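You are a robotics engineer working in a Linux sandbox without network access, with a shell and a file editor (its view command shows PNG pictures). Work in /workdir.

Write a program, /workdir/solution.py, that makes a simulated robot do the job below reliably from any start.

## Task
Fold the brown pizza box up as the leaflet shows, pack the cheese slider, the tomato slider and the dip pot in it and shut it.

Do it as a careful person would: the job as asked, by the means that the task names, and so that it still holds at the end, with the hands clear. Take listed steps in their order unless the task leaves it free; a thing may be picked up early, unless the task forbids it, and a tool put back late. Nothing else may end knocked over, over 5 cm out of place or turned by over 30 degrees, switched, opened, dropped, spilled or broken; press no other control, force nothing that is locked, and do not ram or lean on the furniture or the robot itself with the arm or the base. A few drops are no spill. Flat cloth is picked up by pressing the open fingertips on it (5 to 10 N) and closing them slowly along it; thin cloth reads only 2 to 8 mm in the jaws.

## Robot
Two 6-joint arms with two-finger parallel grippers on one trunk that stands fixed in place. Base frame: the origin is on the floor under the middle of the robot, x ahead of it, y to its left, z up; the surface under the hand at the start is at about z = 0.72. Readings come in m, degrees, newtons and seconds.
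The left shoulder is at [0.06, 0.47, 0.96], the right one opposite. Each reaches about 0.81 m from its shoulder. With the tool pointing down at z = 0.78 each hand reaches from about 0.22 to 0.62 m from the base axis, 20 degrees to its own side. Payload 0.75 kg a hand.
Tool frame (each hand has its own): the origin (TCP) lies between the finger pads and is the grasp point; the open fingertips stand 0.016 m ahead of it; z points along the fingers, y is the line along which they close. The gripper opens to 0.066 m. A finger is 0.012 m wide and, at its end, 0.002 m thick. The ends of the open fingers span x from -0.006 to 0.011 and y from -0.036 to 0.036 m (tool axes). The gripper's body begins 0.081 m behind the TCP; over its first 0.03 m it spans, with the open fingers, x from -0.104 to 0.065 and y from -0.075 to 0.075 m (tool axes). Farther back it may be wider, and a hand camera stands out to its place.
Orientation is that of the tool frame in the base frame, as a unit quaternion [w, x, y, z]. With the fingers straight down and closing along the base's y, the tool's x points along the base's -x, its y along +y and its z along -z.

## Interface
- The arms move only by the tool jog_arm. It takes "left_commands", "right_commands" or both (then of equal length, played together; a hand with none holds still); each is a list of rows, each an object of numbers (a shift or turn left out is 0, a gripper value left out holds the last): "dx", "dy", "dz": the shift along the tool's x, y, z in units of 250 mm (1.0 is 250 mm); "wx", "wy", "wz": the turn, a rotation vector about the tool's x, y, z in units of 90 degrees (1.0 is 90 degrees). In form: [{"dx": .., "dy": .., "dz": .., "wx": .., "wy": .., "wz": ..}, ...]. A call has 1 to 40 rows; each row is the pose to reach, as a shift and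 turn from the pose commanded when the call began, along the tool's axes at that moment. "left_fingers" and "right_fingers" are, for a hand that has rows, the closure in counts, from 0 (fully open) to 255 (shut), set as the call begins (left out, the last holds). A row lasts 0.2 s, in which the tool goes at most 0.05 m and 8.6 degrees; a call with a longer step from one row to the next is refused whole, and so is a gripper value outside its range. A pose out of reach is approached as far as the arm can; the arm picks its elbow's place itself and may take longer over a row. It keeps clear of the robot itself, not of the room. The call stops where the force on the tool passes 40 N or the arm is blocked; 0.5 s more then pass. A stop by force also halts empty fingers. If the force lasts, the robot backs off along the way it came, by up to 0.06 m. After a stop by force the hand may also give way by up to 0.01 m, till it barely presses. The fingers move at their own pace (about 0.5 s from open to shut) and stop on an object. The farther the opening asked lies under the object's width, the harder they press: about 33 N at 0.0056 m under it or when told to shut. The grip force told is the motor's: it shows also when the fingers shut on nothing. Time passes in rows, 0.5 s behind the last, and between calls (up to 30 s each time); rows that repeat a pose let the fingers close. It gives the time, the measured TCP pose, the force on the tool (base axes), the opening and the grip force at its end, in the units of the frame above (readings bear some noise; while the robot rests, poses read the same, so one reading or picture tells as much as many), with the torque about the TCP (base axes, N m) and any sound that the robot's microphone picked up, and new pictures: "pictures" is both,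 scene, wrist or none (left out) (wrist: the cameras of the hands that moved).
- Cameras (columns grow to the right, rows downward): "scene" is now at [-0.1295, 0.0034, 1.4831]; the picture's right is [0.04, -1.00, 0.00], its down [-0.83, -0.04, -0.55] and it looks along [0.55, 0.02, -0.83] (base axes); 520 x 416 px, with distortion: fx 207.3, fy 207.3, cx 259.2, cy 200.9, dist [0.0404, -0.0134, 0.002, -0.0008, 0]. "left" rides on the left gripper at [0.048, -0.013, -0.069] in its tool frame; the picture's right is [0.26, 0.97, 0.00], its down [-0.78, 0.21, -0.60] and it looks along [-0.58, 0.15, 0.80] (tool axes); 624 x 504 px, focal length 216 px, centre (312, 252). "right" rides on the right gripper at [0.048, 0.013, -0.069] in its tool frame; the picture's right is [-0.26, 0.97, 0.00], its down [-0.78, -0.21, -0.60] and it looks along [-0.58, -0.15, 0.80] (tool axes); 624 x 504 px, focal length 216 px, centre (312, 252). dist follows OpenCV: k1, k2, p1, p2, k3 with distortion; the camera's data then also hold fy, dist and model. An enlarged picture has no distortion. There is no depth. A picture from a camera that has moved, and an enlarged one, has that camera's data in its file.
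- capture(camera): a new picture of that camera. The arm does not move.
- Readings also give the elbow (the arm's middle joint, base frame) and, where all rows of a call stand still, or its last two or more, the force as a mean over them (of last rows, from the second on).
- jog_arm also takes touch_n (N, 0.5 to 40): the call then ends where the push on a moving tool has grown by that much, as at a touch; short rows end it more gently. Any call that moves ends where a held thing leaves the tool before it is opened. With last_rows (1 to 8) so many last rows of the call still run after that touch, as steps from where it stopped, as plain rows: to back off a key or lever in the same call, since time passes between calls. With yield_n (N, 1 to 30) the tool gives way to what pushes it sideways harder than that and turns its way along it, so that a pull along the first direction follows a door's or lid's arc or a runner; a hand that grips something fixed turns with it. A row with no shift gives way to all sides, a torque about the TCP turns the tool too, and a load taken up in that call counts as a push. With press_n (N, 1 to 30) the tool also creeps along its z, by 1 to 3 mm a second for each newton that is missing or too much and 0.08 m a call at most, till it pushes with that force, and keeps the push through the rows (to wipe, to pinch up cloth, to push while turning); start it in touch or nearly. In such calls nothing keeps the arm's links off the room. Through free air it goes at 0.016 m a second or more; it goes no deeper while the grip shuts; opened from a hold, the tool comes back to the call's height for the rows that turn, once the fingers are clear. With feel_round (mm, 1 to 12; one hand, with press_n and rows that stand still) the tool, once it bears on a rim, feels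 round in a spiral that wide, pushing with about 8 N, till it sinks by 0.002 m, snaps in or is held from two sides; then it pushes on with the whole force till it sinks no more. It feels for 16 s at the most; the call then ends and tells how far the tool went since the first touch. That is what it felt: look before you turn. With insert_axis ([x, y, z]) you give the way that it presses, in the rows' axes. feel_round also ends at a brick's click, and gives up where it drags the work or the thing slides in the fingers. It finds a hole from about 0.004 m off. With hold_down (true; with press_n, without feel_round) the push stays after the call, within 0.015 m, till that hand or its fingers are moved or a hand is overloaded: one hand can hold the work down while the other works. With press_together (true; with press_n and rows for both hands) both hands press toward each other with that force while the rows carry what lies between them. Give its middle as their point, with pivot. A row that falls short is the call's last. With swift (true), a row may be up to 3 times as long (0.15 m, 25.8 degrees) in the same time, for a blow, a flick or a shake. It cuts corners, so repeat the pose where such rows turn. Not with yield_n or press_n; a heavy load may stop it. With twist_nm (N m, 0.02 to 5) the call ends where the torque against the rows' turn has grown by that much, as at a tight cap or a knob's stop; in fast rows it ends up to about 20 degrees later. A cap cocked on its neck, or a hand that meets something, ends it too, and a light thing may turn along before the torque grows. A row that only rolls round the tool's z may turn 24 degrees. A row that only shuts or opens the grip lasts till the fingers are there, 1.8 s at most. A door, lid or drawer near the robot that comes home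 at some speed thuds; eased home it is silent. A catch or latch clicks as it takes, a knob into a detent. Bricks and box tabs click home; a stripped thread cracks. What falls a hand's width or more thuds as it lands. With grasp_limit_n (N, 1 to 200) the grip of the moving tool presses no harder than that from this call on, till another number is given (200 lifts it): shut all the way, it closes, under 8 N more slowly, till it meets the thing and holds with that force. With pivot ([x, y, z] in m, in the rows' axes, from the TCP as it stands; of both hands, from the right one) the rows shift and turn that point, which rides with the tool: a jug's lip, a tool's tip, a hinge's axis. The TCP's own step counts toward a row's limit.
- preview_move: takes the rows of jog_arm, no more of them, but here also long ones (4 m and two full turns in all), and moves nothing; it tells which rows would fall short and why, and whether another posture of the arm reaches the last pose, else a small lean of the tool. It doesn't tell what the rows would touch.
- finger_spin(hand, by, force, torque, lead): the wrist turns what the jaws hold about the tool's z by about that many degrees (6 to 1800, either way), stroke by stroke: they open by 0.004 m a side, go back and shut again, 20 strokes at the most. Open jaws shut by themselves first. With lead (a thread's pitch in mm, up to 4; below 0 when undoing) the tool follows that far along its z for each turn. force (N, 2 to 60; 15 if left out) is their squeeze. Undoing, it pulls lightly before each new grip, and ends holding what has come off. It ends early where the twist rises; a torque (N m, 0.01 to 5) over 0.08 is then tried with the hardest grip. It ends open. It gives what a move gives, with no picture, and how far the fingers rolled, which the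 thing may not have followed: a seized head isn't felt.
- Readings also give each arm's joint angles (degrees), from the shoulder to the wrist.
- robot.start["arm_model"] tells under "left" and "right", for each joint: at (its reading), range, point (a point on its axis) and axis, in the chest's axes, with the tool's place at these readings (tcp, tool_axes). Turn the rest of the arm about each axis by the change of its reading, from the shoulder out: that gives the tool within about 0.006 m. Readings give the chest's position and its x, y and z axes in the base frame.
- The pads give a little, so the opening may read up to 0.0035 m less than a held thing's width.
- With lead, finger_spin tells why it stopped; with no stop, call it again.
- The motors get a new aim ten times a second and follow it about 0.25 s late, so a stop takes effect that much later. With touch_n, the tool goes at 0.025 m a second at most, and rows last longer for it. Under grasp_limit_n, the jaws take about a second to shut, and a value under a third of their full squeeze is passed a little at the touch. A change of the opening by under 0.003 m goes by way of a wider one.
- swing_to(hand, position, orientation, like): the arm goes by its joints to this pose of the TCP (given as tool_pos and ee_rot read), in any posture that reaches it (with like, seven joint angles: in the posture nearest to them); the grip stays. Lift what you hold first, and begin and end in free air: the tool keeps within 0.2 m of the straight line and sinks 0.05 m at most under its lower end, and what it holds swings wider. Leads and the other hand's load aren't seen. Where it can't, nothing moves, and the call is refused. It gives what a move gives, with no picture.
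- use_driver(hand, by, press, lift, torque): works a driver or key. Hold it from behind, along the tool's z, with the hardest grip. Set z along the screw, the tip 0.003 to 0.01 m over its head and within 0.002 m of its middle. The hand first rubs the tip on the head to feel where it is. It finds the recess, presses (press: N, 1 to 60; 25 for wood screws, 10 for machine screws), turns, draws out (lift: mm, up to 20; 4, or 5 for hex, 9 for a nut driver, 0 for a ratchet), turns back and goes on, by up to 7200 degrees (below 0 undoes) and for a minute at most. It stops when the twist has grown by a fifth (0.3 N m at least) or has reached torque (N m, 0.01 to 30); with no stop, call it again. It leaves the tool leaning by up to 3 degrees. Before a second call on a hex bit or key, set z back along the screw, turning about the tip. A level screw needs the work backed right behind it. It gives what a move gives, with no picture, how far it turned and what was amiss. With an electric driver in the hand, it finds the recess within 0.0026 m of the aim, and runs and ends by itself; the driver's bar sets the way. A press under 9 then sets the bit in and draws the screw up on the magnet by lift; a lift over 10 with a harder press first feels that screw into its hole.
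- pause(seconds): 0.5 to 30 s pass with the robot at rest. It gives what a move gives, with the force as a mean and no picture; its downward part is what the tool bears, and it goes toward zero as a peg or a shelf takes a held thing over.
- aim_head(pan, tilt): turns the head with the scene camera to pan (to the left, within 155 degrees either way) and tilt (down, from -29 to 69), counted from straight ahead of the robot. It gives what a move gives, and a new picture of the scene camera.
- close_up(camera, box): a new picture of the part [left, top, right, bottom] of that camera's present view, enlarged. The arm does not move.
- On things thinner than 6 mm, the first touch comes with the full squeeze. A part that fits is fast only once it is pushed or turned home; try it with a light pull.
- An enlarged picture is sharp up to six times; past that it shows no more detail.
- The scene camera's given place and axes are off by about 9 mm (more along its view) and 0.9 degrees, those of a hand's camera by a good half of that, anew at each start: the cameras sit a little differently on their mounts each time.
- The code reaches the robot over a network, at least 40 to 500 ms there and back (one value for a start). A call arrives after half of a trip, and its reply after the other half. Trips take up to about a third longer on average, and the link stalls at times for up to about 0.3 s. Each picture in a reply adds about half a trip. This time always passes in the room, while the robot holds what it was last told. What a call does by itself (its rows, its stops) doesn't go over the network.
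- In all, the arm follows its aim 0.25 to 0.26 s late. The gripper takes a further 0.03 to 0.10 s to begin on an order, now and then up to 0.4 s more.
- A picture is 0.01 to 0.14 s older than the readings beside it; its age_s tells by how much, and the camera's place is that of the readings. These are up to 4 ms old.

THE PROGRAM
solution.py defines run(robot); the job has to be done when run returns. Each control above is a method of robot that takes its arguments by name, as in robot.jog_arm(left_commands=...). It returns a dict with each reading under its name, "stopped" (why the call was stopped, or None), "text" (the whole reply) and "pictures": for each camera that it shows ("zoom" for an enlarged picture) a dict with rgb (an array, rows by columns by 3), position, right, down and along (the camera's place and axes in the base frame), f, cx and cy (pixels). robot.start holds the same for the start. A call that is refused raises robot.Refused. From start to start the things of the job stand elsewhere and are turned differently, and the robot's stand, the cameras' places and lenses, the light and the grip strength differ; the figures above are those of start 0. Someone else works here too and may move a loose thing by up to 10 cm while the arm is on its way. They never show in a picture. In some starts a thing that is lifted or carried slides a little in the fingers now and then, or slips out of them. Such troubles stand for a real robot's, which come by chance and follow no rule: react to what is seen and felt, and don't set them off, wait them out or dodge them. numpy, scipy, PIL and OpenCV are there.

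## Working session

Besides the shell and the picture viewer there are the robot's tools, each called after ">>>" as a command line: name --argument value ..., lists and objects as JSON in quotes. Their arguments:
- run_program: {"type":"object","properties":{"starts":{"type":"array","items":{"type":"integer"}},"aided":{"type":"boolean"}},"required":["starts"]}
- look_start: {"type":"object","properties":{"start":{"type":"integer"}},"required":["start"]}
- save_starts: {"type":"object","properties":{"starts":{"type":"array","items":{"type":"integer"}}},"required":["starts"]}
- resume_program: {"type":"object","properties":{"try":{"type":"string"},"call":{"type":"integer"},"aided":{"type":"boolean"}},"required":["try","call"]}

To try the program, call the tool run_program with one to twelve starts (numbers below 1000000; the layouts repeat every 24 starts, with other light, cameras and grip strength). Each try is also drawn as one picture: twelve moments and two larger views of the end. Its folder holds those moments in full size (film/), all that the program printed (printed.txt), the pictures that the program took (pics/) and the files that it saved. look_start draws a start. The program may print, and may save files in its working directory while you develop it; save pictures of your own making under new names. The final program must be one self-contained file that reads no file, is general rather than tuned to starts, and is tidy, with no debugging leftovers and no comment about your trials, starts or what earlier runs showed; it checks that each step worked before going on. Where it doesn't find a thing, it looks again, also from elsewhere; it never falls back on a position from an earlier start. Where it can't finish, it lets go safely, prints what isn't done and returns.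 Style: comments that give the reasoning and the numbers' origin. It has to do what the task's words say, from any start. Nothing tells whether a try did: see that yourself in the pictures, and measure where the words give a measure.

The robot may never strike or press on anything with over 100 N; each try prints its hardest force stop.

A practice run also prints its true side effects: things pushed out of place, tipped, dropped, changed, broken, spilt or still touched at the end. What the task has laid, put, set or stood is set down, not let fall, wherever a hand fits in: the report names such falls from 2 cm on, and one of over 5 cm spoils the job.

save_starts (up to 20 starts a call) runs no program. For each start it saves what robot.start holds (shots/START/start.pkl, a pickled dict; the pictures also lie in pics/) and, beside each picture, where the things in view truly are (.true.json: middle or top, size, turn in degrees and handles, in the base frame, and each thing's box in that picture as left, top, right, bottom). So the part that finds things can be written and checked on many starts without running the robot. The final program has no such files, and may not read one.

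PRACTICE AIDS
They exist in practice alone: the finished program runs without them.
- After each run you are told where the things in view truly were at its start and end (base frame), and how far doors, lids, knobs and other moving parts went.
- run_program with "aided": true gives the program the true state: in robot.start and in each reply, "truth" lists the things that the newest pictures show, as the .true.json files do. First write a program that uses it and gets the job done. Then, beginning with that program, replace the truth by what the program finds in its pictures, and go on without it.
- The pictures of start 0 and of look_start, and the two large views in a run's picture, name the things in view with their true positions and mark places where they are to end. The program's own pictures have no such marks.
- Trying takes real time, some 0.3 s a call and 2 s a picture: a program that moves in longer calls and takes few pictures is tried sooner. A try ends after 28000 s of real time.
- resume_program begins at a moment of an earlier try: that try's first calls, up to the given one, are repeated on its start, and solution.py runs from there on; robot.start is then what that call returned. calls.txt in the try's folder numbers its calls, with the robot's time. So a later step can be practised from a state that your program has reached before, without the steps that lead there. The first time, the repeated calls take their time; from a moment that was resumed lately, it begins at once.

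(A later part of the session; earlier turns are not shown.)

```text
truly, at the start (base frame, m): brown pizza box middle [0.306, -0.246, 0.721], turned 142.0 degrees; cheese slider middle [0.562, -0.011, 0.745], turned 36.0 degrees; brown pizza box inside top [0.305, -0.247, 0.723], turned 142.0 degrees; tomato slider middle [0.51, 0.059, 0.745], turned 76.0 degrees; dip pot middle [0.615, -0.082, 0.738], turned 36.0 degrees; pizza box leaflet middle [0.441, -0.536, 0.853], turned -138.0 degrees; brown pizza box left side middle [0.404, -0.322, 0.721], turned to 0.0 degrees (shut 90.0, open 0.0); brown pizza box right front ear middle [0.282, -0.076, 0.721], turned to -0.0 degrees (shut 90.0, open 0.0); brown pizza box left back ear middle [0.331, -0.415, 0.721], turned to 0.0 degrees (shut 90.0, open 0.0); brown pizza box inner wall middle [0.418, -0.104, 0.721], turned to -0.0 degrees (shut 90.0, open 0.0); brown pizza box left front ear middle [0.476, -0.23, 0.721], turned to -0.0 degrees (shut 90.0, open 0.0); brown pizza box wall top middle [0.399, -0.128, 0.721], turned to -0.0 degrees (shut 90.0, open 0.0); brown pizza box front wall middle [0.38, -0.152, 0.721], turned to -0.0 degrees (shut 90.0, open 0.0); order tray middle [0.562, -0.011, 0.724], turned 36.0 degrees; brown pizza box back wall middle [0.232, -0.339, 0.721], turned to -0.0 degrees (shut 90.0, open 0.0); yellow t-shirt middle [0.675, -0.29, 0.764], its own corners (two of the hem, then the upper outer ends) [[0.614, -0.362, 0.723], [0.669, -0.269, 0.722], [0.708, -0.438, 0.732], [0.584, -0.296, 0.721]], the middle of its top edge [0.775, -0.235, 0.724], 12% lying open
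truly, at the end (base frame, m): brown pizza box middle [0.321, -0.178, 0.721], turned 136.0 degrees; cheese slider middle [0.562, -0.011, 0.745], turned 36.0 degrees; brown pizza box inside top [0.32, -0.18, 0.723], turned 136.0 degrees; tomato slider middle [0.51, 0.059, 0.745], turned 76.0 degrees; dip pot middle [0.615, -0.082, 0.738], turned 36.0 degrees; brown pizza box right side middle [0.251, -0.112, 0.749], turned to 89.5 degrees (shut 90.0, open 0.0); brown pizza box wall top middle [0.382, -0.114, 0.777], turned to 80.8 degrees (shut 90.0, open 0.0); brown pizza box right back ear middle [0.21, -0.197, 0.749], turned to 85.7 degrees (shut 90.0, open 0.0); brown pizza box inner wall middle [0.379, -0.117, 0.751], turned to 98.4 degrees (shut 90.0, open 0.0); brown pizza box right front ear middle [0.333, -0.068, 0.749], turned to 89.6 degrees (shut 90.0, open 0.0); brown pizza box front wall middle [0.384, -0.112, 0.749], turned to 89.6 degrees (shut 90.0, open 0.0); brown pizza box left side middle [0.391, -0.245, 0.749], turned to 89.5 degrees (shut 90.0, open 0.0); brown pizza box left back ear middle [0.308, -0.289, 0.749], turned to 89.0 degrees (shut 90.0, open 0.0); brown pizza box back wall middle [0.238, -0.265, 0.722], turned to 0.0 degrees (shut 90.0, open 0.0); brown pizza box lid middle [0.16, -0.347, 0.722], turned to -0.0 degrees (shut 90.0, open 0.0); brown pizza box left lid wing middle [0.239, -0.428, 0.722], turned to 0.1 degrees (shut 90.0, open 0.0)
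truly, parts that move: brown pizza box left side turns from 90 (shut) to 0 (open) degrees: 0 at the start, 0 to 147.4 on the way, 89.5 at the end; brown pizza box right front ear turns from 90 (shut) to 0 (open) degrees: -0 at the start, -28.8 to 154.4 on the way, 89.6 at the end; brown pizza box left back ear turns from 90 (shut) to 0 (open) degrees: 0 at the start, -27 to 156.7 on the way, 89 at the end; brown pizza box inner wall turns from 90 (shut) to 0 (open) degrees: -0 at the start, -0 to 109.4 on the way, 98.4 at the end; brown pizza box left front ear turns from 90 (shut) to 0 (open) degrees: -0 at the start, -26.7 to 155.4 on the way, 89.6 at the end; brown pizza box wall top turns from 90 (shut) to 0 (open) degrees: -0 at the start, -0.2 to 131.2 on the way, 80.8 at the end; brown pizza box front wall turns from 90 (shut) to 0 (open) degrees: -0 at the start, -1.3 to 90.7 on the way, 89.6 at the end; brown pizza box back wall turns from 90 (shut) to 0 (open) degrees: -0 at the start, -0.8 to 0.4 on the way, 0 at the end

start 97: the program ran to its end; ended at 749 s after 360 calls; force stops 1, the hardest at 40 N; side effects: none; picture: runs/059_start97/film.png
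truly, at the start (base frame, m): brown pizza box middle [0.288, -0.219, 0.721], turned 149.0 degrees; cheese slider middle [0.539, 0.097, 0.745], turned 143.0 degrees; brown pizza box inside top [0.287, -0.221, 0.723], turned 149.0 degrees; tomato slider middle [0.487, 0.027, 0.745], turned -177.0 degrees; dip pot middle [0.592, 0.168, 0.738], turned 143.0 degrees; brown pizza box left side middle [0.394, -0.284, 0.721], turned to 0.0 degrees (shut 90.0, open 0.0); brown pizza box front wall middle [0.35, -0.118, 0.721], turned to -0.0 degrees (shut 90.0, open 0.0); brown pizza box left front ear middle [0.455, -0.184, 0.721], turned to -0.0 degrees (shut 90.0, open 0.0); brown pizza box wall top middle [0.366, -0.091, 0.721], turned to -0.0 degrees (shut 90.0, open 0.0); brown pizza box inner wall middle [0.382, -0.065, 0.721], turned to -0.0 degrees (shut 90.0, open 0.0); brown pizza box back wall middle [0.226, -0.321, 0.721], turned to -0.0 degrees (shut 90.0, open 0.0); brown pizza box left back ear middle [0.333, -0.384, 0.721], turned to 0.0 degrees (shut 90.0, open 0.0); brown pizza box right side middle [0.182, -0.155, 0.721], turned to 0.0 degrees (shut 90.0, open 0.0); brown pizza box right front ear middle [0.243, -0.055, 0.721], turned to -0.0 degrees (shut 90.0, open 0.0); pizza box leaflet middle [0.407, -0.51, 0.853], turned -131.0 degrees; order tray middle [0.539, 0.097, 0.724], turned 143.0 degrees
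truly, at the end (base frame, m): brown pizza box middle [0.31, -0.178, 0.721], turned 139.0 degrees; cheese slider middle [0.539, 0.097, 0.745], turned 143.0 degrees; brown pizza box inside top [0.309, -0.179, 0.723], turned 139.0 degrees; tomato slider middle [0.487, 0.027, 0.745], turned -177.0 degrees; dip pot middle [0.592, 0.168, 0.738], turned 143.0 degrees; brown pizza box right side middle [0.237, -0.114, 0.749], turned to 90.1 degrees (shut 90.0, open 0.0); brown pizza box wall top middle [0.368, -0.111, 0.777], turned to 79.9 degrees (shut 90.0, open 0.0); brown pizza box right back ear middle [0.2, -0.202, 0.749], turned to 85.7 degrees (shut 90.0, open 0.0); brown pizza box inner wall middle [0.366, -0.114, 0.751], turned to 99.2 degrees (shut 90.0, open 0.0); brown pizza box front wall middle [0.37, -0.108, 0.749], turned to 89.6 degrees (shut 90.0, open 0.0); brown pizza box left side middle [0.383, -0.241, 0.749], turned to 89.6 degrees (shut 90.0, open 0.0); brown pizza box left back ear middle [0.302, -0.289, 0.749], turned to 88.0 degrees (shut 90.0, open 0.0); brown pizza box back wall middle [0.232, -0.268, 0.722], turned to 0.1 degrees (shut 90.0, open 0.0); brown pizza box lid middle [0.157, -0.354, 0.722], turned to -0.1 degrees (shut 90.0, open 0.0); order tray middle [0.539, 0.097, 0.724], turned 143.0 degrees; brown pizza box left lid wing middle [0.241, -0.431, 0.722], turned to 0.2 degrees (shut 90.0, open 0.0)
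truly, parts that move: brown pizza box left side turns from 90 (shut) to 0 (open) degrees: 0 at the start, 0 to 145.8 on the way, 89.6 at the end; brown pizza box front wall turns from 90 (shut) to 0 (open) degrees: -0 at the start, -0.8 to 90.9 on the way, 89.6 at the end; brown pizza box left front ear turns from 90 (shut) to 0 (open) degrees: -0 at the start, -26.3 to 155 on the way, 89.6 at the end; brown pizza box wall top turns from 90 (shut) to 0 (open) degrees: -0 at the start, -0.4 to 97.5 on the way, 79.9 at the end; brown pizza box inner wall turns from 90 (shut) to 0 (open) degrees: -0 at the start, -0.1 to 109.6 on the way, 99.2 at the end; brown pizza box back wall turns from 90 (shut) to 0 (open) degrees: -0 at the start, -0.1 to 0.6 on the way, 0.1 at the end; brown pizza box left back ear turns from 90 (shut) to 0 (open) degrees: 0 at the start, -26.2 to 156.4 on the way, 88 at the end; brown pizza box right side turns from 90 (shut) to 0 (open) degrees: 0 at the start, 0 to 149.9 on the way, 90.1 at the end

start 103: the program ran to its end; ended at 713 s after 282 calls; force stops 0; side effects: none; picture: runs/059_start103/film.png
truly, at the start (base frame, m): brown pizza box middle [0.337, -0.239, 0.721], turned 141.0 degrees; cheese slider middle [0.486, 0.049, 0.745], turned 31.0 degrees; brown pizza box inside top [0.336, -0.24, 0.723], turned 141.0 degrees; tomato slider middle [0.441, 0.125, 0.745], turned 71.0 degrees; dip pot middle [0.531, -0.026, 0.738], turned 31.0 degrees; pizza box leaflet middle [0.43, -0.511, 0.853], turned -133.0 degrees; brown pizza box left side middle [0.433, -0.318, 0.721], turned to 0.0 degrees (shut 90.0, open 0.0); brown pizza box right front ear middle [0.316, -0.07, 0.721], turned to -0.0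 degrees (shut 90.0, open 0.0); brown pizza box left front ear middle [0.508, -0.227, 0.721], turned to -0.0 degrees (shut 90.0, open 0.0); order tray middle [0.486, 0.049, 0.724], turned 31.0 degrees; brown pizza box left back ear middle [0.359, -0.409, 0.721], turned to 0.0 degrees (shut 90.0, open 0.0); brown pizza box inner wall middle [0.452, -0.1, 0.721], turned to -0.0 degrees (shut 90.0, open 0.0); brown pizza box wall top middle [0.433, -0.123, 0.721], turned to -0.0 degrees (shut 90.0, open 0.0); brown pizza box front wall middle [0.413, -0.147, 0.721], turned to -0.0 degrees (shut 90.0, open 0.0); yellow t-shirt middle [0.675, -0.29, 0.764], its own corners (two of the hem, then the upper outer ends) [[0.614, -0.362, 0.723], [0.669, -0.269, 0.722], [0.708, -0.438, 0.732], [0.584, -0.296, 0.721]], the middle of its top edge [0.775, -0.235, 0.724], 12% lying open; brown pizza box back wall middle [0.262, -0.331, 0.721], turned to -0.0 degrees (shut 90.0, open 0.0)
truly, at the end (base frame, m): brown pizza box middle [0.321, -0.204, 0.721], turned 141.0 degrees; cheese slider middle [0.49, 0.051, 0.745], turned 33.0 degrees; brown pizza box inside top [0.32, -0.206, 0.723], turned 141.0 degrees; tomato slider middle [0.442, 0.125, 0.745], turned 73.0 degrees; dip pot middle [0.538, -0.023, 0.738], turned 33.0 degrees; brown pizza box left side middle [0.397, -0.265, 0.749], turned to 88.7 degrees (shut 90.0, open 0.0); brown pizza box wall top middle [0.376, -0.135, 0.777], turned to 80.0 degrees (shut 90.0, open 0.0); brown pizza box left front ear middle [0.429, -0.177, 0.75], turned to 89.6 degrees (shut 90.0, open 0.0); brown pizza box left back ear middle [0.318, -0.316, 0.75], turned to 87.3 degrees (shut 90.0, open 0.0); brown pizza box inner wall middle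 [0.374, -0.138, 0.751], turned to 99.1 degrees (shut 90.0, open 0.0); brown pizza box front wall middle [0.378, -0.132, 0.749], turned to 89.6 degrees (shut 90.0, open 0.0); brown pizza box right side middle [0.245, -0.144, 0.749], turned to 90.3 degrees (shut 90.0, open 0.0); pizza box leaflet middle [0.43, -0.511, 0.853], turned -133.0 degrees; brown pizza box back wall middle [0.246, -0.297, 0.722], turned to 0.1 degrees (shut 90.0, open 0.0); brown pizza box right back ear middle [0.212, -0.233, 0.749], turned to 85.8 degrees (shut 90.0, open 0.0); yellow t-shirt middle [0.675, -0.29, 0.764], its own corners (two of the hem, then the upper outer ends) [[0.614, -0.362, 0.723], [0.669, -0.269, 0.722], [0.708, -0.438, 0.732], [0.584, -0.296, 0.721]], the middle of its top edge [0.775, -0.235, 0.724], 12% lying open
truly, parts that move: brown pizza box left side turns from 90 (shut) to 0 (open) degrees: 0 at the start, 0 to 143 on the way, 88.7 at the end; brown pizza box right front ear turns from 90 (shut) to 0 (open) degrees: -0 at the start, -29.7 to 156.4 on the way, 89.6 at the end; brown pizza box left front ear turns from 90 (shut) to 0 (open) degrees: -0 at the start, -14.4 to 156.4 on the way, 89.6 at the end; brown pizza box left back ear turns from 90 (shut) to 0 (open) degrees: 0 at the start, -14.6 to 155.9 on the way, 87.3 at the end; brown pizza box inner wall turns from 90 (shut) to 0 (open) degrees: -0 at the start, -0 to 108.3 on the way, 99.1 at the end; brown pizza box wall top turns from 90 (shut) to 0 (open) degrees: -0 at the start, -0.4 to 98.3 on the way, 80 at the end; brown pizza box front wall turns from 90 (shut) to 0 (open) degrees: -0 at the start, -1.8 to 91.9 on the way, 89.6 at the end; brown pizza box back wall turns from 90 (shut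) to 0 (open) degrees: -0 at the start, -0.6 to 0.4 on the way, 0.1 at the end

start 105: the program ran to its end; ended at 992 s after 412 calls; force stops 0; side effects: none; picture: runs/059_start105/film.png
truly, at the start (base frame, m): brown pizza box middle [0.315, -0.225, 0.721], turned 133.0 degrees; cheese slider middle [0.521, 0.11, 0.745], turned -14.0 degrees; brown pizza box inside top [0.314, -0.227, 0.723], turned 133.0 degrees; tomato slider middle [0.542, 0.195, 0.745], turned 26.0 degrees; dip pot middle [0.501, 0.024, 0.738], turned -14.0 degrees; brown pizza box front wall middle [0.402, -0.144, 0.721], turned to -0.0 degrees (shut 90.0, open 0.0); brown pizza box wall top middle [0.424, -0.123, 0.721], turned to -0.0 degrees (shut 90.0, open 0.0); brown pizza box inner wall middle [0.447, -0.102, 0.721], turned to -0.0 degrees (shut 90.0, open 0.0); brown pizza box left front ear middle [0.485, -0.236, 0.721], turned to -0.0 degrees (shut 90.0, open 0.0); brown pizza box left side middle [0.4, -0.316, 0.721], turned to 0.0 degrees (shut 90.0, open 0.0); brown pizza box right front ear middle [0.316, -0.055, 0.721], turned to -0.0 degrees (shut 90.0, open 0.0); brown pizza box right side middle [0.23, -0.135, 0.721], turned to 0.0 degrees (shut 90.0, open 0.0); brown pizza box back wall middle [0.228, -0.307, 0.721], turned to -0.0 degrees (shut 90.0, open 0.0); brown pizza box left back ear middle [0.314, -0.396, 0.721], turned to 0.0 degrees (shut 90.0, open 0.0); order tray middle [0.521, 0.11, 0.724], turned -14.0 degrees; pizza box leaflet middle [0.453, -0.529, 0.853], turned -132.0 degrees
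truly, at the end (base frame, m): brown pizza box middle [0.314, -0.172, 0.721], turned 136.0 degrees; cheese slider middle [0.521, 0.118, 0.745], turned -15.0 degrees; brown pizza box inside top [0.313, -0.174, 0.723], turned 136.0 degrees; tomato slider middle [0.544, 0.203, 0.745], turned 24.0 degrees; dip pot middle [0.498, 0.033, 0.738], turned -15.0 degrees; brown pizza box wall top middle [0.375, -0.108, 0.777], turned to 80.3 degrees (shut 90.0, open 0.0); brown pizza box right front ear middle [0.327, -0.062, 0.749], turned to 89.6 degrees (shut 90.0, open 0.0); brown pizza box front wall middle [0.378, -0.106, 0.749], turned to 89.6 degrees (shut 90.0, open 0.0); brown pizza box inner wall middle [0.373, -0.111, 0.751], turned to 98.9 degrees (shut 90.0, open 0.0); brown pizza box right side middle [0.244, -0.106, 0.749], turned to 89.9 degrees (shut 90.0, open 0.0); brown pizza box right back ear middle [0.203, -0.192, 0.749], turned to 85.6 degrees (shut 90.0, open 0.0); brown pizza box left back ear middle [0.301, -0.284, 0.749], turned to 87.5 degrees (shut 90.0, open 0.0); brown pizza box left side middle [0.384, -0.239, 0.749], turned to 89.7 degrees (shut 90.0, open 0.0); brown pizza box back wall middle [0.232, -0.259, 0.722], turned to 0.0 degrees (shut 90.0, open 0.0); order tray middle [0.521, 0.118, 0.724], turned -16.0 degrees; brown pizza box lid middle [0.154, -0.342, 0.722], turned to -0.0 degrees (shut 90.0, open 0.0)
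truly, parts that move: brown pizza box front wall turns from 90 (shut) to 0 (open) degrees: -0 at the start, -1.4 to 91.3 on the way, 89.6 at the end; brown pizza box wall top turns from 90 (shut) to 0 (open) degrees: -0 at the start, -0.2 to 127.8 on the way, 80.3 at the end; brown pizza box inner wall turns from 90 (shut) to 0 (open) degrees: -0 at the start, -0 to 109.4 on the way, 98.9 at the end; brown pizza box left front ear turns from 90 (shut) to 0 (open) degrees: -0 at the start, -19.3 to 155.9 on the way, 89.6 at the end; brown pizza box left side turns from 90 (shut) to 0 (open) degrees: 0 at the start, 0 to 143.2 on the way, 89.7 at the end; brown pizza box right front ear turns from 90 (shut) to 0 (open) degrees: -0 at the start, -27.9 to 155.8 on the way, 89.6 at the end; brown pizza box right side turns from 90 (shut) to 0 (open) degrees: 0 at the start, -0.1 to 146.8 on the way, 89.9 at the end; brown pizza box back wall turns from 90 (shut) to 0 (open) degrees: -0 at the start, -0.7 to 0.5 on the way, 0 at the end

start 92: the program ran to its end; ended at 764 s after 350 calls; force stops 0; side effects: none; picture: runs/059_start92/film.png
truly, at the start (base frame, m): brown pizza box middle [0.327, -0.247, 0.721], turned 114.0 degrees; cheese slider middle [0.594, 0.039, 0.745], turned -45.0 degrees; brown pizza box inside top [0.325, -0.247, 0.723], turned 114.0 degrees; tomato slider middle [0.656, 0.101, 0.745], turned -5.0 degrees; dip pot middle [0.532, -0.024, 0.738], turned -45.0 degrees; brown pizza box front wall middle [0.436, -0.199, 0.721], turned to -0.0 degrees (shut 90.0, open 0.0); brown pizza box wall top middle [0.464, -0.186, 0.721], turned to -0.0 degrees (shut 90.0, open 0.0); brown pizza box right side middle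 [0.276, -0.133, 0.721], turned to 0.0 degrees (shut 90.0, open 0.0); brown pizza box right front ear middle [0.384, -0.086, 0.721], turned to -0.0 degrees (shut 90.0, open 0.0); brown pizza box inner wall middle [0.492, -0.174, 0.721], turned to -0.0 degrees (shut 90.0, open 0.0); brown pizza box left side middle [0.377, -0.36, 0.721], turned to 0.0 degrees (shut 90.0, open 0.0); brown pizza box left front ear middle [0.484, -0.313, 0.721], turned to -0.0 degrees (shut 90.0, open 0.0); brown pizza box back wall middle [0.217, -0.295, 0.721], turned to -0.0 degrees (shut 90.0, open 0.0); brown pizza box left back ear middle [0.269, -0.408, 0.721], turned to 0.0 degrees (shut 90.0, open 0.0); pizza box leaflet middle [0.449, -0.538, 0.853], turned -141.0 degrees; brown pizza box lid middle [0.113, -0.341, 0.721], turned to 0.0 degrees (shut 90.0, open 0.0)
truly, at the end (base frame, m): brown pizza box middle [0.321, -0.179, 0.722], turned 137.0 degrees; cheese slider middle [0.596, 0.039, 0.745], turned -45.0 degrees; brown pizza box inside top [0.32, -0.18, 0.723], turned 137.0 degrees; tomato slider middle [0.658, 0.102, 0.745], turned -5.0 degrees; dip pot middle [0.534, -0.023, 0.738], turned -45.0 degrees; brown pizza box right side middle [0.25, -0.114, 0.749], turned to 89.6 degrees (shut 90.0, open 0.0); brown pizza box right back ear middle [0.21, -0.2, 0.749], turned to 85.6 degrees (shut 90.0, open 0.0); brown pizza box left side middle [0.392, -0.244, 0.749], turned to 89.7 degrees (shut 90.0, open 0.0); brown pizza box left back ear middle [0.31, -0.29, 0.749], turned to 87.4 degrees (shut 90.0, open 0.0); brown pizza box wall top middle [0.381, -0.114, 0.777], turned to 79.8 degrees (shut 90.0, open 0.0); brown pizza box inner wall middle [0.378, -0.117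, 0.751], turned to 99.3 degrees (shut 90.0, open 0.0); pizza box leaflet middle [0.449, -0.538, 0.853], turned -141.0 degrees; brown pizza box front wall middle [0.383, -0.111, 0.749], turned to 89.6 degrees (shut 90.0, open 0.0); brown pizza box right lid wing middle [0.077, -0.277, 0.722], turned to 0.2 degrees (shut 90.0, open 0.0); brown pizza box back wall middle [0.24, -0.267, 0.722], turned to -0.0 degrees (shut 90.0, open 0.0); yellow t-shirt middle [0.71, -0.326, 0.764], its own corners (two of the hem, then the upper outer ends) [[0.649, -0.397, 0.723], [0.704, -0.304, 0.722], [0.744, -0.473, 0.732], [0.62, -0.332, 0.721]], the middle of its top edge [0.81, -0.27, 0.724], 12% lying open
truly, parts that move: brown pizza box front wall turns from 90 (shut) to 0 (open) degrees: -0 at the start, -2.4 to 91 on the way, 89.6 at the end; brown pizza box wall top turns from 90 (shut) to 0 (open) degrees: -0 at the start, -0.5 to 97.2 on the way, 79.8 at the end; brown pizza box right side turns from 90 (shut) to 0 (open) degrees: 0 at the start, -0.1 to 147 on the way, 89.6 at the end; brown pizza box right front ear turns from 90 (shut) to 0 (open) degrees: -0 at the start, -28 to 155.2 on the way, 89.6 at the end; brown pizza box inner wall turns from 90 (shut) to 0 (open) degrees: -0 at the start, -0.1 to 109.5 on the way, 99.3 at the end; brown pizza box left side turns from 90 (shut) to 0 (open) degrees: 0 at the start, -0.1 to 147.5 on the way, 89.7 at the end; brown pizza box left front ear turns from 90 (shut) to 0 (open) degrees: -0 at the start, -30.1 to 153.1 on the way, 89.6 at the end; brown pizza box back wall turns from 90 (shut) to 0 (open) degrees: -0 at the start, -1 to 0.6 on the way, -0 at the end

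start 94: the program ran to its end; ended at 871 s after 408 calls; force stops 1, the hardest at 40 N; side effects: none; picture: runs/059_start94/film.png
truly, at the start (base frame, m): brown pizza box middle [0.286, -0.218, 0.721], turned 132.0 degrees; cheese slider middle [0.5, 0.097, 0.745], turned -84.0 degrees; brown pizza box inside top [0.285, -0.219, 0.723], turned 132.0 degrees; tomato slider middle [0.588, 0.107, 0.745], turned -44.0 degrees; dip pot middle [0.413, 0.088, 0.738], turned -84.0 degrees; brown pizza box left side middle [0.37, -0.309, 0.721], turned to 0.0 degrees (shut 90.0, open 0.0); brown pizza box left front ear middle [0.456, -0.23, 0.721], turned to -0.0 degrees (shut 90.0, open 0.0); brown pizza box front wall middle [0.374, -0.137, 0.721], turned to -0.0 degrees (shut 90.0, open 0.0); brown pizza box wall top middle [0.397, -0.116, 0.721], turned to -0.0 degrees (shut 90.0, open 0.0); brown pizza box inner wall middle [0.419, -0.096, 0.721], turned to -0.0 degrees (shut 90.0, open 0.0); pizza box leaflet middle [0.442, -0.527, 0.853], turned -143.0 degrees; brown pizza box left back ear middle [0.283, -0.388, 0.721], turned to 0.0 degrees (shut 90.0, open 0.0); order tray middle [0.5, 0.097, 0.724], turned -84.0 degrees; brown pizza box right front ear middle [0.289, -0.047, 0.721], turned to -0.0 degrees (shut 90.0, open 0.0); brown pizza box back wall middle [0.198, -0.298, 0.721], turned to -0.0 degrees (shut 90.0, open 0.0); brown pizza box right side middle [0.202, -0.126, 0.721], turned to 0.0 degrees (shut 90.0, open 0.0)
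truly, at the end (base frame, m): brown pizza box middle [0.317, -0.218, 0.721], turned 145.0 degrees; cheese slider middle [0.5, 0.097, 0.745], turned -84.0 degrees; brown pizza box inside top [0.316, -0.219, 0.723], turned 145.0 degrees; tomato slider middle [0.588, 0.107, 0.745], turned -44.0 degrees; dip pot middle [0.413, 0.088, 0.738], turned -84.0 degrees; brown pizza box wall top middle [0.368, -0.145, 0.777], turned to 79.7 degrees (shut 90.0, open 0.0); brown pizza box right front ear middle [0.313, -0.107, 0.749], turned to 89.6 degrees (shut 90.0, open 0.0); brown pizza box right side middle [0.238, -0.162, 0.749], turned to 90.1 degrees (shut 90.0, open 0.0); brown pizza box inner wall middle [0.366, -0.148, 0.751], turned to 99.4 degrees (shut 90.0, open 0.0); brown pizza box front wall middle [0.37, -0.142, 0.749], turned to 89.6 degrees (shut 90.0, open 0.0); brown pizza box right back ear middle [0.21, -0.253, 0.749], turned to 85.5 degrees (shut 90.0, open 0.0); brown pizza box left back ear middle [0.321, -0.33, 0.75], turned to 86.3 degrees (shut 90.0, open 0.0); brown pizza box left side middle [0.397, -0.273, 0.749], turned to 88.8 degrees (shut 90.0, open 0.0); brown pizza box back wall middle [0.249, -0.315, 0.721], turned to 0.0 degrees (shut 90.0, open 0.0); brown pizza box lid middle [0.184, -0.409, 0.721], turned to -0.0 degrees (shut 90.0, open 0.0); order tray middle [0.5, 0.097, 0.724], turned -84.0 degrees
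truly, parts that move: brown pizza box left side turns from 90 (shut) to 0 (open) degrees: 0 at the start, -0.1 to 143.6 on the way, 88.8 at the end; brown pizza box left front ear turns from 90 (shut) to 0 (open) degrees: -0 at the start, -20.3 to 155.8 on the way, 89.6 at the end; brown pizza box front wall turns from 90 (shut) to 0 (open) degrees: -0 at the start, -1.8 to 90.8 on the way, 89.6 at the end; brown pizza box wall top turns from 90 (shut) to 0 (open) degrees: -0 at the start, -0.4 to 97.5 on the way, 79.7 at the end; brown pizza box inner wall turns from 90 (shut) to 0 (open) degrees: -0 at the start, -0.1 to 109 on the way, 99.4 at the end; brown pizza box left back ear turns from 90 (shut) to 0 (open) degrees: 0 at the start, -20.3 to 156.2 on the way, 86.3 at the end; brown pizza box right front ear turns from 90 (shut) to 0 (open) degrees: -0 at the start, -40.6 to 156.5 on the way, 89.6 at the end; brown pizza box back wall turns from 90 (shut) to 0 (open) degrees: -0 at the start, -0.2 to 0.4 on the way, 0 at the end

start 119: the program ran to its end; ended at 830 s after 343 calls; force stops 1, the hardest at 40 N; side effects: none; picture: runs/059_start119/film.png
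truly, at the start (base frame, m): brown pizza box middle [0.355, -0.229, 0.721], turned 135.0 degrees; cheese slider middle [0.539, 0.078, 0.745], turned -171.0 degrees; brown pizza box inside top [0.354, -0.23, 0.723], turned 135.0 degrees; tomato slider middle [0.553, -0.009, 0.745], turned -131.0 degrees; dip pot middle [0.525, 0.165, 0.738], turned -171.0 degrees; brown pizza box right front ear middle [0.349, -0.058, 0.721], turned to -0.0 degrees (shut 90.0, open 0.0); order tray middle [0.539, 0.078, 0.724], turned -171.0 degrees; brown pizza box back wall middle [0.271, -0.314, 0.721], turned to -0.0 degrees (shut 90.0, open 0.0); brown pizza box front wall middle [0.439, -0.144, 0.721], turned to -0.0 degrees (shut 90.0, open 0.0); brown pizza box left side middle [0.444, -0.316, 0.721], turned to 0.0 degrees (shut 90.0, open 0.0); brown pizza box right side middle [0.267, -0.142, 0.721], turned to 0.0 degrees (shut 90.0, open 0.0); brown pizza box inner wall middle [0.482, -0.1, 0.721], turned to -0.0 degrees (shut 90.0, open 0.0); brown pizza box wall top middle [0.46, -0.122, 0.721], turned to -0.0 degrees (shut 90.0, open 0.0); brown pizza box left back ear middle [0.361, -0.4, 0.721], turned to 0.0 degrees (shut 90.0, open 0.0); brown pizza box left front ear middle [0.526, -0.232, 0.721], turned to -0.0 degrees (shut 90.0, open 0.0); pizza box leaflet middle [0.428, -0.513, 0.853], turned -137.0 degrees
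truly, at the end (base frame, m): brown pizza box middle [0.319, -0.17, 0.722], turned 137.0 degrees; cheese slider middle [0.541, 0.079, 0.745], turned -170.0 degrees; brown pizza box inside top [0.318, -0.171, 0.723], turned 137.0 degrees; tomato slider middle [0.556, -0.008, 0.745], turned -130.0 degrees; dip pot middle [0.525, 0.165, 0.738], turned -170.0 degrees; brown pizza box wall top middle [0.379, -0.105, 0.777], turned to 79.9 degrees (shut 90.0, open 0.0); brown pizza box front wall middle [0.381, -0.102, 0.749], turned to 89.6 degrees (shut 90.0, open 0.0); brown pizza box inner wall middle [0.376, -0.108, 0.751], turned to 99.3 degrees (shut 90.0, open 0.0); brown pizza box right side middle [0.248, -0.104, 0.749], turned to 89.9 degrees (shut 90.0, open 0.0); order tray middle [0.541, 0.079, 0.724], turned -170.0 degrees; brown pizza box left side middle [0.39, -0.235, 0.749], turned to 89.8 degrees (shut 90.0, open 0.0); brown pizza box left back ear middle [0.308, -0.281, 0.749], turned to 88.2 degrees (shut 90.0, open 0.0); brown pizza box right back ear middle [0.208, -0.191, 0.749], turned to 85.1 degrees (shut 90.0, open 0.0); brown pizza box back wall middle [0.238, -0.258, 0.722], turned to -0.0 degrees (shut 90.0, open 0.0); brown pizza box lid middle [0.161, -0.341, 0.721], turned to 0.0 degrees (shut 90.0, open 0.0); brown pizza box left lid wing middle [0.242, -0.421, 0.722], turned to 0.1 degrees (shut 90.0, open 0.0)
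truly, parts that move: brown pizza box right front ear turns from 90 (shut) to 0 (open) degrees: -0 at the start, -28.8 to 155 on the way, 89.6 at the end; brown pizza box back wall turns from 90 (shut) to 0 (open) degrees: -0 at the start, -0.8 to 0.5 on the way, -0 at the end; brown pizza box front wall turns from 90 (shut) to 0 (open) degrees: -0 at the start, -0.5 to 90.2 on the way, 89.6 at the end; brown pizza box left side turns from 90 (shut) to 0 (open) degrees: 0 at the start, 0 to 147 on the way, 89.8 at the end; brown pizza box right side turns from 90 (shut) to 0 (open) degrees: 0 at the start, 0 to 147.1 on the way, 89.9 at the end; brown pizza box inner wall turns from 90 (shut) to 0 (open) degrees: -0 at the start, -0 to 109.6 on the way, 99.3 at the end; brown pizza box wall top turns from 90 (shut) to 0 (open) degrees: -0 at the start, -0.4 to 97.2 on the way, 79.9 at the end; brown pizza box left back ear turns from 90 (shut) to 0 (open) degrees: 0 at the start, -28.1 to 156.2 on the way, 88.2 at the end
```

```bash
cd /workdir; ls src; wc -l src/*.py; cp -r src /tmp/src_backup_$(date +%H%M); for d in runs/059_start*; do echo "== $d"; grep -E "MODE|TUCK|miss|heard|BAD" $d/log.txt | cut -c1-170 | head -14; done
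```

```text
a_head.py
b_box.py
c_arm.py
d_motion.py
e_vision.py
f_fold.py
g_pack.py
z_run.py
   125 src/a_head.py
   104 src/b_box.py
   146 src/c_arm.py
   268 src/d_motion.py
   536 src/e_vision.py
   728 src/f_fold.py
   231 src/g_pack.py
    16 src/z_run.py
  2154 total
== runs/059_start103
218 MODE 0
249 TUCK 1 [52 2 2]
274 | heard: click, click
== runs/059_start105
20 miss Looking from where the hand is: the right hand fell short
64 miss Trouble on the way to fold the side-: the edge slipped off the finger
78 miss Trouble on the way to fold the side-: the edge slipped off the finger
158    L BAD [0.8] [367 -223 45] b BE+=-13 FE+=-13 S+=87 | err [ 1.1 -0.3  0.1] BE++12
172    L BAD [0.71] [397 -228 41] b  | err [ 0.5 -1.1  0.1] BE++10
262 MODE 2
292 TUCK 1 [52 7 7]
313 miss Trouble on the way to fold the front wall until both tabs click: sabotage
319 TUCK 2 [52 45 45]
344 miss Trouble on the way to fold the front wall until both tabs click: sabotage
350 TUCK 3 [29 52 52]
404 | heard: click, click
== runs/059_start113
63 miss Trouble on the way to fold the side-: the edge slipped off the finger
128    L BAD [0.75] [369 -207 41] b BE+=-15 FE+=-15 S+=88 | err [ 0.9 -1.1  0. ] S+-3 BE++15
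142    L BAD [0.7] [400 -200 41] b S+=84 | err [-0.2 -2.3 -0.2] S+-3 BE++15
250 MODE 1
281 TUCK 1 [48 14 14]
304 miss Trouble on the way to fold the front wall until both tabs click: sabotage
310    L BAD [0.67] [317 -203 52] b FE+=89 FE-=89 IW=29 S+=88 WT=55 | err [-2.4 -2.7  0.3] FW-4 top+32
310 TUCK 2 [48 74 74]
362 | heard: click, click
== runs/059_start115
79 miss Trouble on the way to fold the side-: the edge slipped off the finger
144    L BAD [0.8] [368 -215 41] b BE+=-16 FE+=-16 S+=88 | err [-0.4  0.   0.2] S+-3 BE++17 BE-+3
158    L BAD [0.75] [389 -209 41] b S+=85 | err [-0.4 -0.4 -0. ] BE++17
248 MODE 0
280 TUCK 1 [45 18 18]
309 | heard: click, click
== runs/059_start119
104 miss Trouble on the way to fold the side+: stopped in row 21 (right hand): the force on the tool passed its limit at 40 N (the readings are from after the stop); the 
245 MODE 0
292 TUCK 1 [51 21 21]
335 | heard: click, click
== runs/059_start85
101 miss Trouble on the way to fold the side+: the edge slipped off the finger
129 miss Trouble on the way to fold the side+: stopped in row 20 (right hand): the force on the tool passed its limit at 40 N (the readings are from after the stop); the 
186    L BAD [0.71] [384 -202 45] b  | err [ 1.2 -0.6  0.2] S+-3 BE++13 BE-+3
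289 MODE 0
321 TUCK 1 [48 13 13]
349 | heard: click, click
== runs/059_start89
48 miss Trouble on the way to slide the box: stopped in row 8 (right hand): the force on the tool passed its limit at 48 N (the readings are from after the stop); the com
129    L BAD [0.83] [368 -213 40] b BE+=-13 FE+=-13 S+=87 | err [-1.  -1.6 -0. ] BE++14
143    L BAD [0.77] [400 -202 40] b S+=85 | err [-0.5 -0.8 -0.1] BE++14
288 MODE 0
331 TUCK 1 [50 11 11]
358 | heard: click, click
== runs/059_start91
62 miss Trouble on the way to fold the side-: the edge slipped off the finger
127    L BAD [0.79] [368 -210 41] b BE+=-14 FE+=-14 S+=88 | err [0.3 0.1 0. ] S+-3 BE++16
141    L BAD [0.67] [393 -201 40] b S+=85 | err [ 0.1 -0.1  0.1] S+-3 BE++16
249 MODE 2
284 miss Trouble on the way to fold the front wall until both tabs click: stopped in row 11 (left hand): the arm was blocked (hand on something outside); the commanded po
307 TUCK 1 [45 13 13]
328 miss Trouble on the way to fold the front wall until both tabs click: sabotage
334 TUCK 2 [51 44 44]
353 miss Trouble on the way to fold the front wall until both tabs click: stopped in row 2 (left hand): the force on the tool passed its limit at 40 N (the readings are f
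359 TUCK 3 [51 48 48]
390 | heard: click, click
== runs/059_start92
247 MODE 1
264 TUCK 1 [50 5 5]
284 miss Trouble on the way to fold the front wall until both tabs click: sabotage
295 TUCK 2 [55 40 40]
341 | heard: click, click
== runs/059_start94
20 miss Looking from where the hand is: the right hand fell short
64 miss Trouble on the way to fold the side-: the edge slipped off the finger
153 miss Trouble on the way to fold the side+: stopped in row 9 (right hand): the force on the tool passed its limit at 40 N (the readings are from after the stop); the c
293 MODE 1
324 TUCK 1 [49 13 13]
348 miss Trouble on the way to fold the front wall until both tabs click: sabotage
354    L BAD [0.49, 0.76, 0.74] [314 -220 53] b FE+=89 FE-=89 IW=26 S+=90 WT=56 | err [ 0.2 -1.3  0. ] top+10
354 TUCK 2 [52 51 51]
397 | heard: click, click
== runs/059_start96
23 miss Looking from where the hand is: the right hand fell short
101 miss Trouble on the way to fold the side+: the edge slipped off the finger
115 miss Trouble on the way to fold the side+: the edge slipped off the finger
137 miss Trouble on the way to fold the side+: stopped in row 21 (right hand): the force on the tool passed its limit at 40 N (the readings are from after the stop); the 
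278 MODE 2
310 TUCK 1 [49 4 4]
331 miss Trouble on the way to fold the front wall until both tabs click: sabotage
337 TUCK 2 [50 42 42]
363 miss Trouble on the way to fold the front wall until both tabs click: sabotage
369    L BAD [0.39, 0.39, 0.71] [315 -174 47] b FE+=93 FE-=93 FW=30 S+=84 S-=85 WT=75 | err [-1.  -2.2  0.3] FW+9
369 TUCK 3 [39 53 53]
392 miss Trouble on the way to fold the front wall until both tabs click: stopped in row 3 (left hand): the force on the tool passed its limit at 40 N (the readings are f
398 TUCK 4 [47 51 51]
449 | heard: click, click
== runs/059_start97
107 miss Trouble on the way to fold the side+: stopped in row 21 (right hand): the force on the tool passed its limit at 40 N (the readings are from after the stop); the 
123 miss Looking from where the hand is: the left camera has no free view
250 MODE 1
280 TUCK 1 [51 3 3]
301 miss Trouble on the way to fold the front wall until both tabs click: sabotage
307 TUCK 2 [52 43 43]
349 | heard: click, click
```

```bash
cd /workdir; cat src/[a-z]_*.py > solution.py; python3 -m py_compile solution.py && echo compiled; wc -l solution.py; awk 'length>120' solution.py | wc -l; grep -n -E "open\(|pickle|truth|np\.save|imwrite|DEBUG|sabotage" solution.py; grep -n "print(" solution.py; cat src/z_run.py; cp solution.py /tmp/final_v1.py
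```

```text
compiled
2154 solution.py
0
1096:                print(f'Looking from where the hand is: {miss}')
1149:                    print(f'Looking from where the hand is: {miss}')
1174:                print(f'Looking again: {miss}')
1265:                print(f'Trouble on the way to {what}: {miss}')
1292:                print(f'Trouble in drawing back: {miss}')
2150:        print('The box is folded, packed and shut.')
2152:        print(f'Stopped: {trouble}. Not done: {"; ".join(what for what, _ in steps)}.')
def run(robot):
    worker = Packer(robot)
    steps = [('find the box', worker.find_bearings), ('find what goes into it', worker.survey),
             ('fold the sides up', worker.fold_sides), ('fold the ears in', worker.fold_ears),
             ('fold the front wall up and over', worker.fold_front), ('fold the back wall up', worker.fold_back),
             ('fold the wings and the flap in', worker.fold_lid), ('put the box on its base', worker.stand),
             ('pack the sliders and the dip pot', worker.pack), ('shut the lid', worker.shut)]
    try:
        while steps:
            steps[0][1]()
            steps.pop(0)
        print('The box is folded, packed and shut.')
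    except (GiveUp, Miss) as trouble:
        print(f'Stopped: {trouble}. Not done: {"; ".join(what for what, _ in steps)}.')
    finally:
        worker.stand_clear()
```

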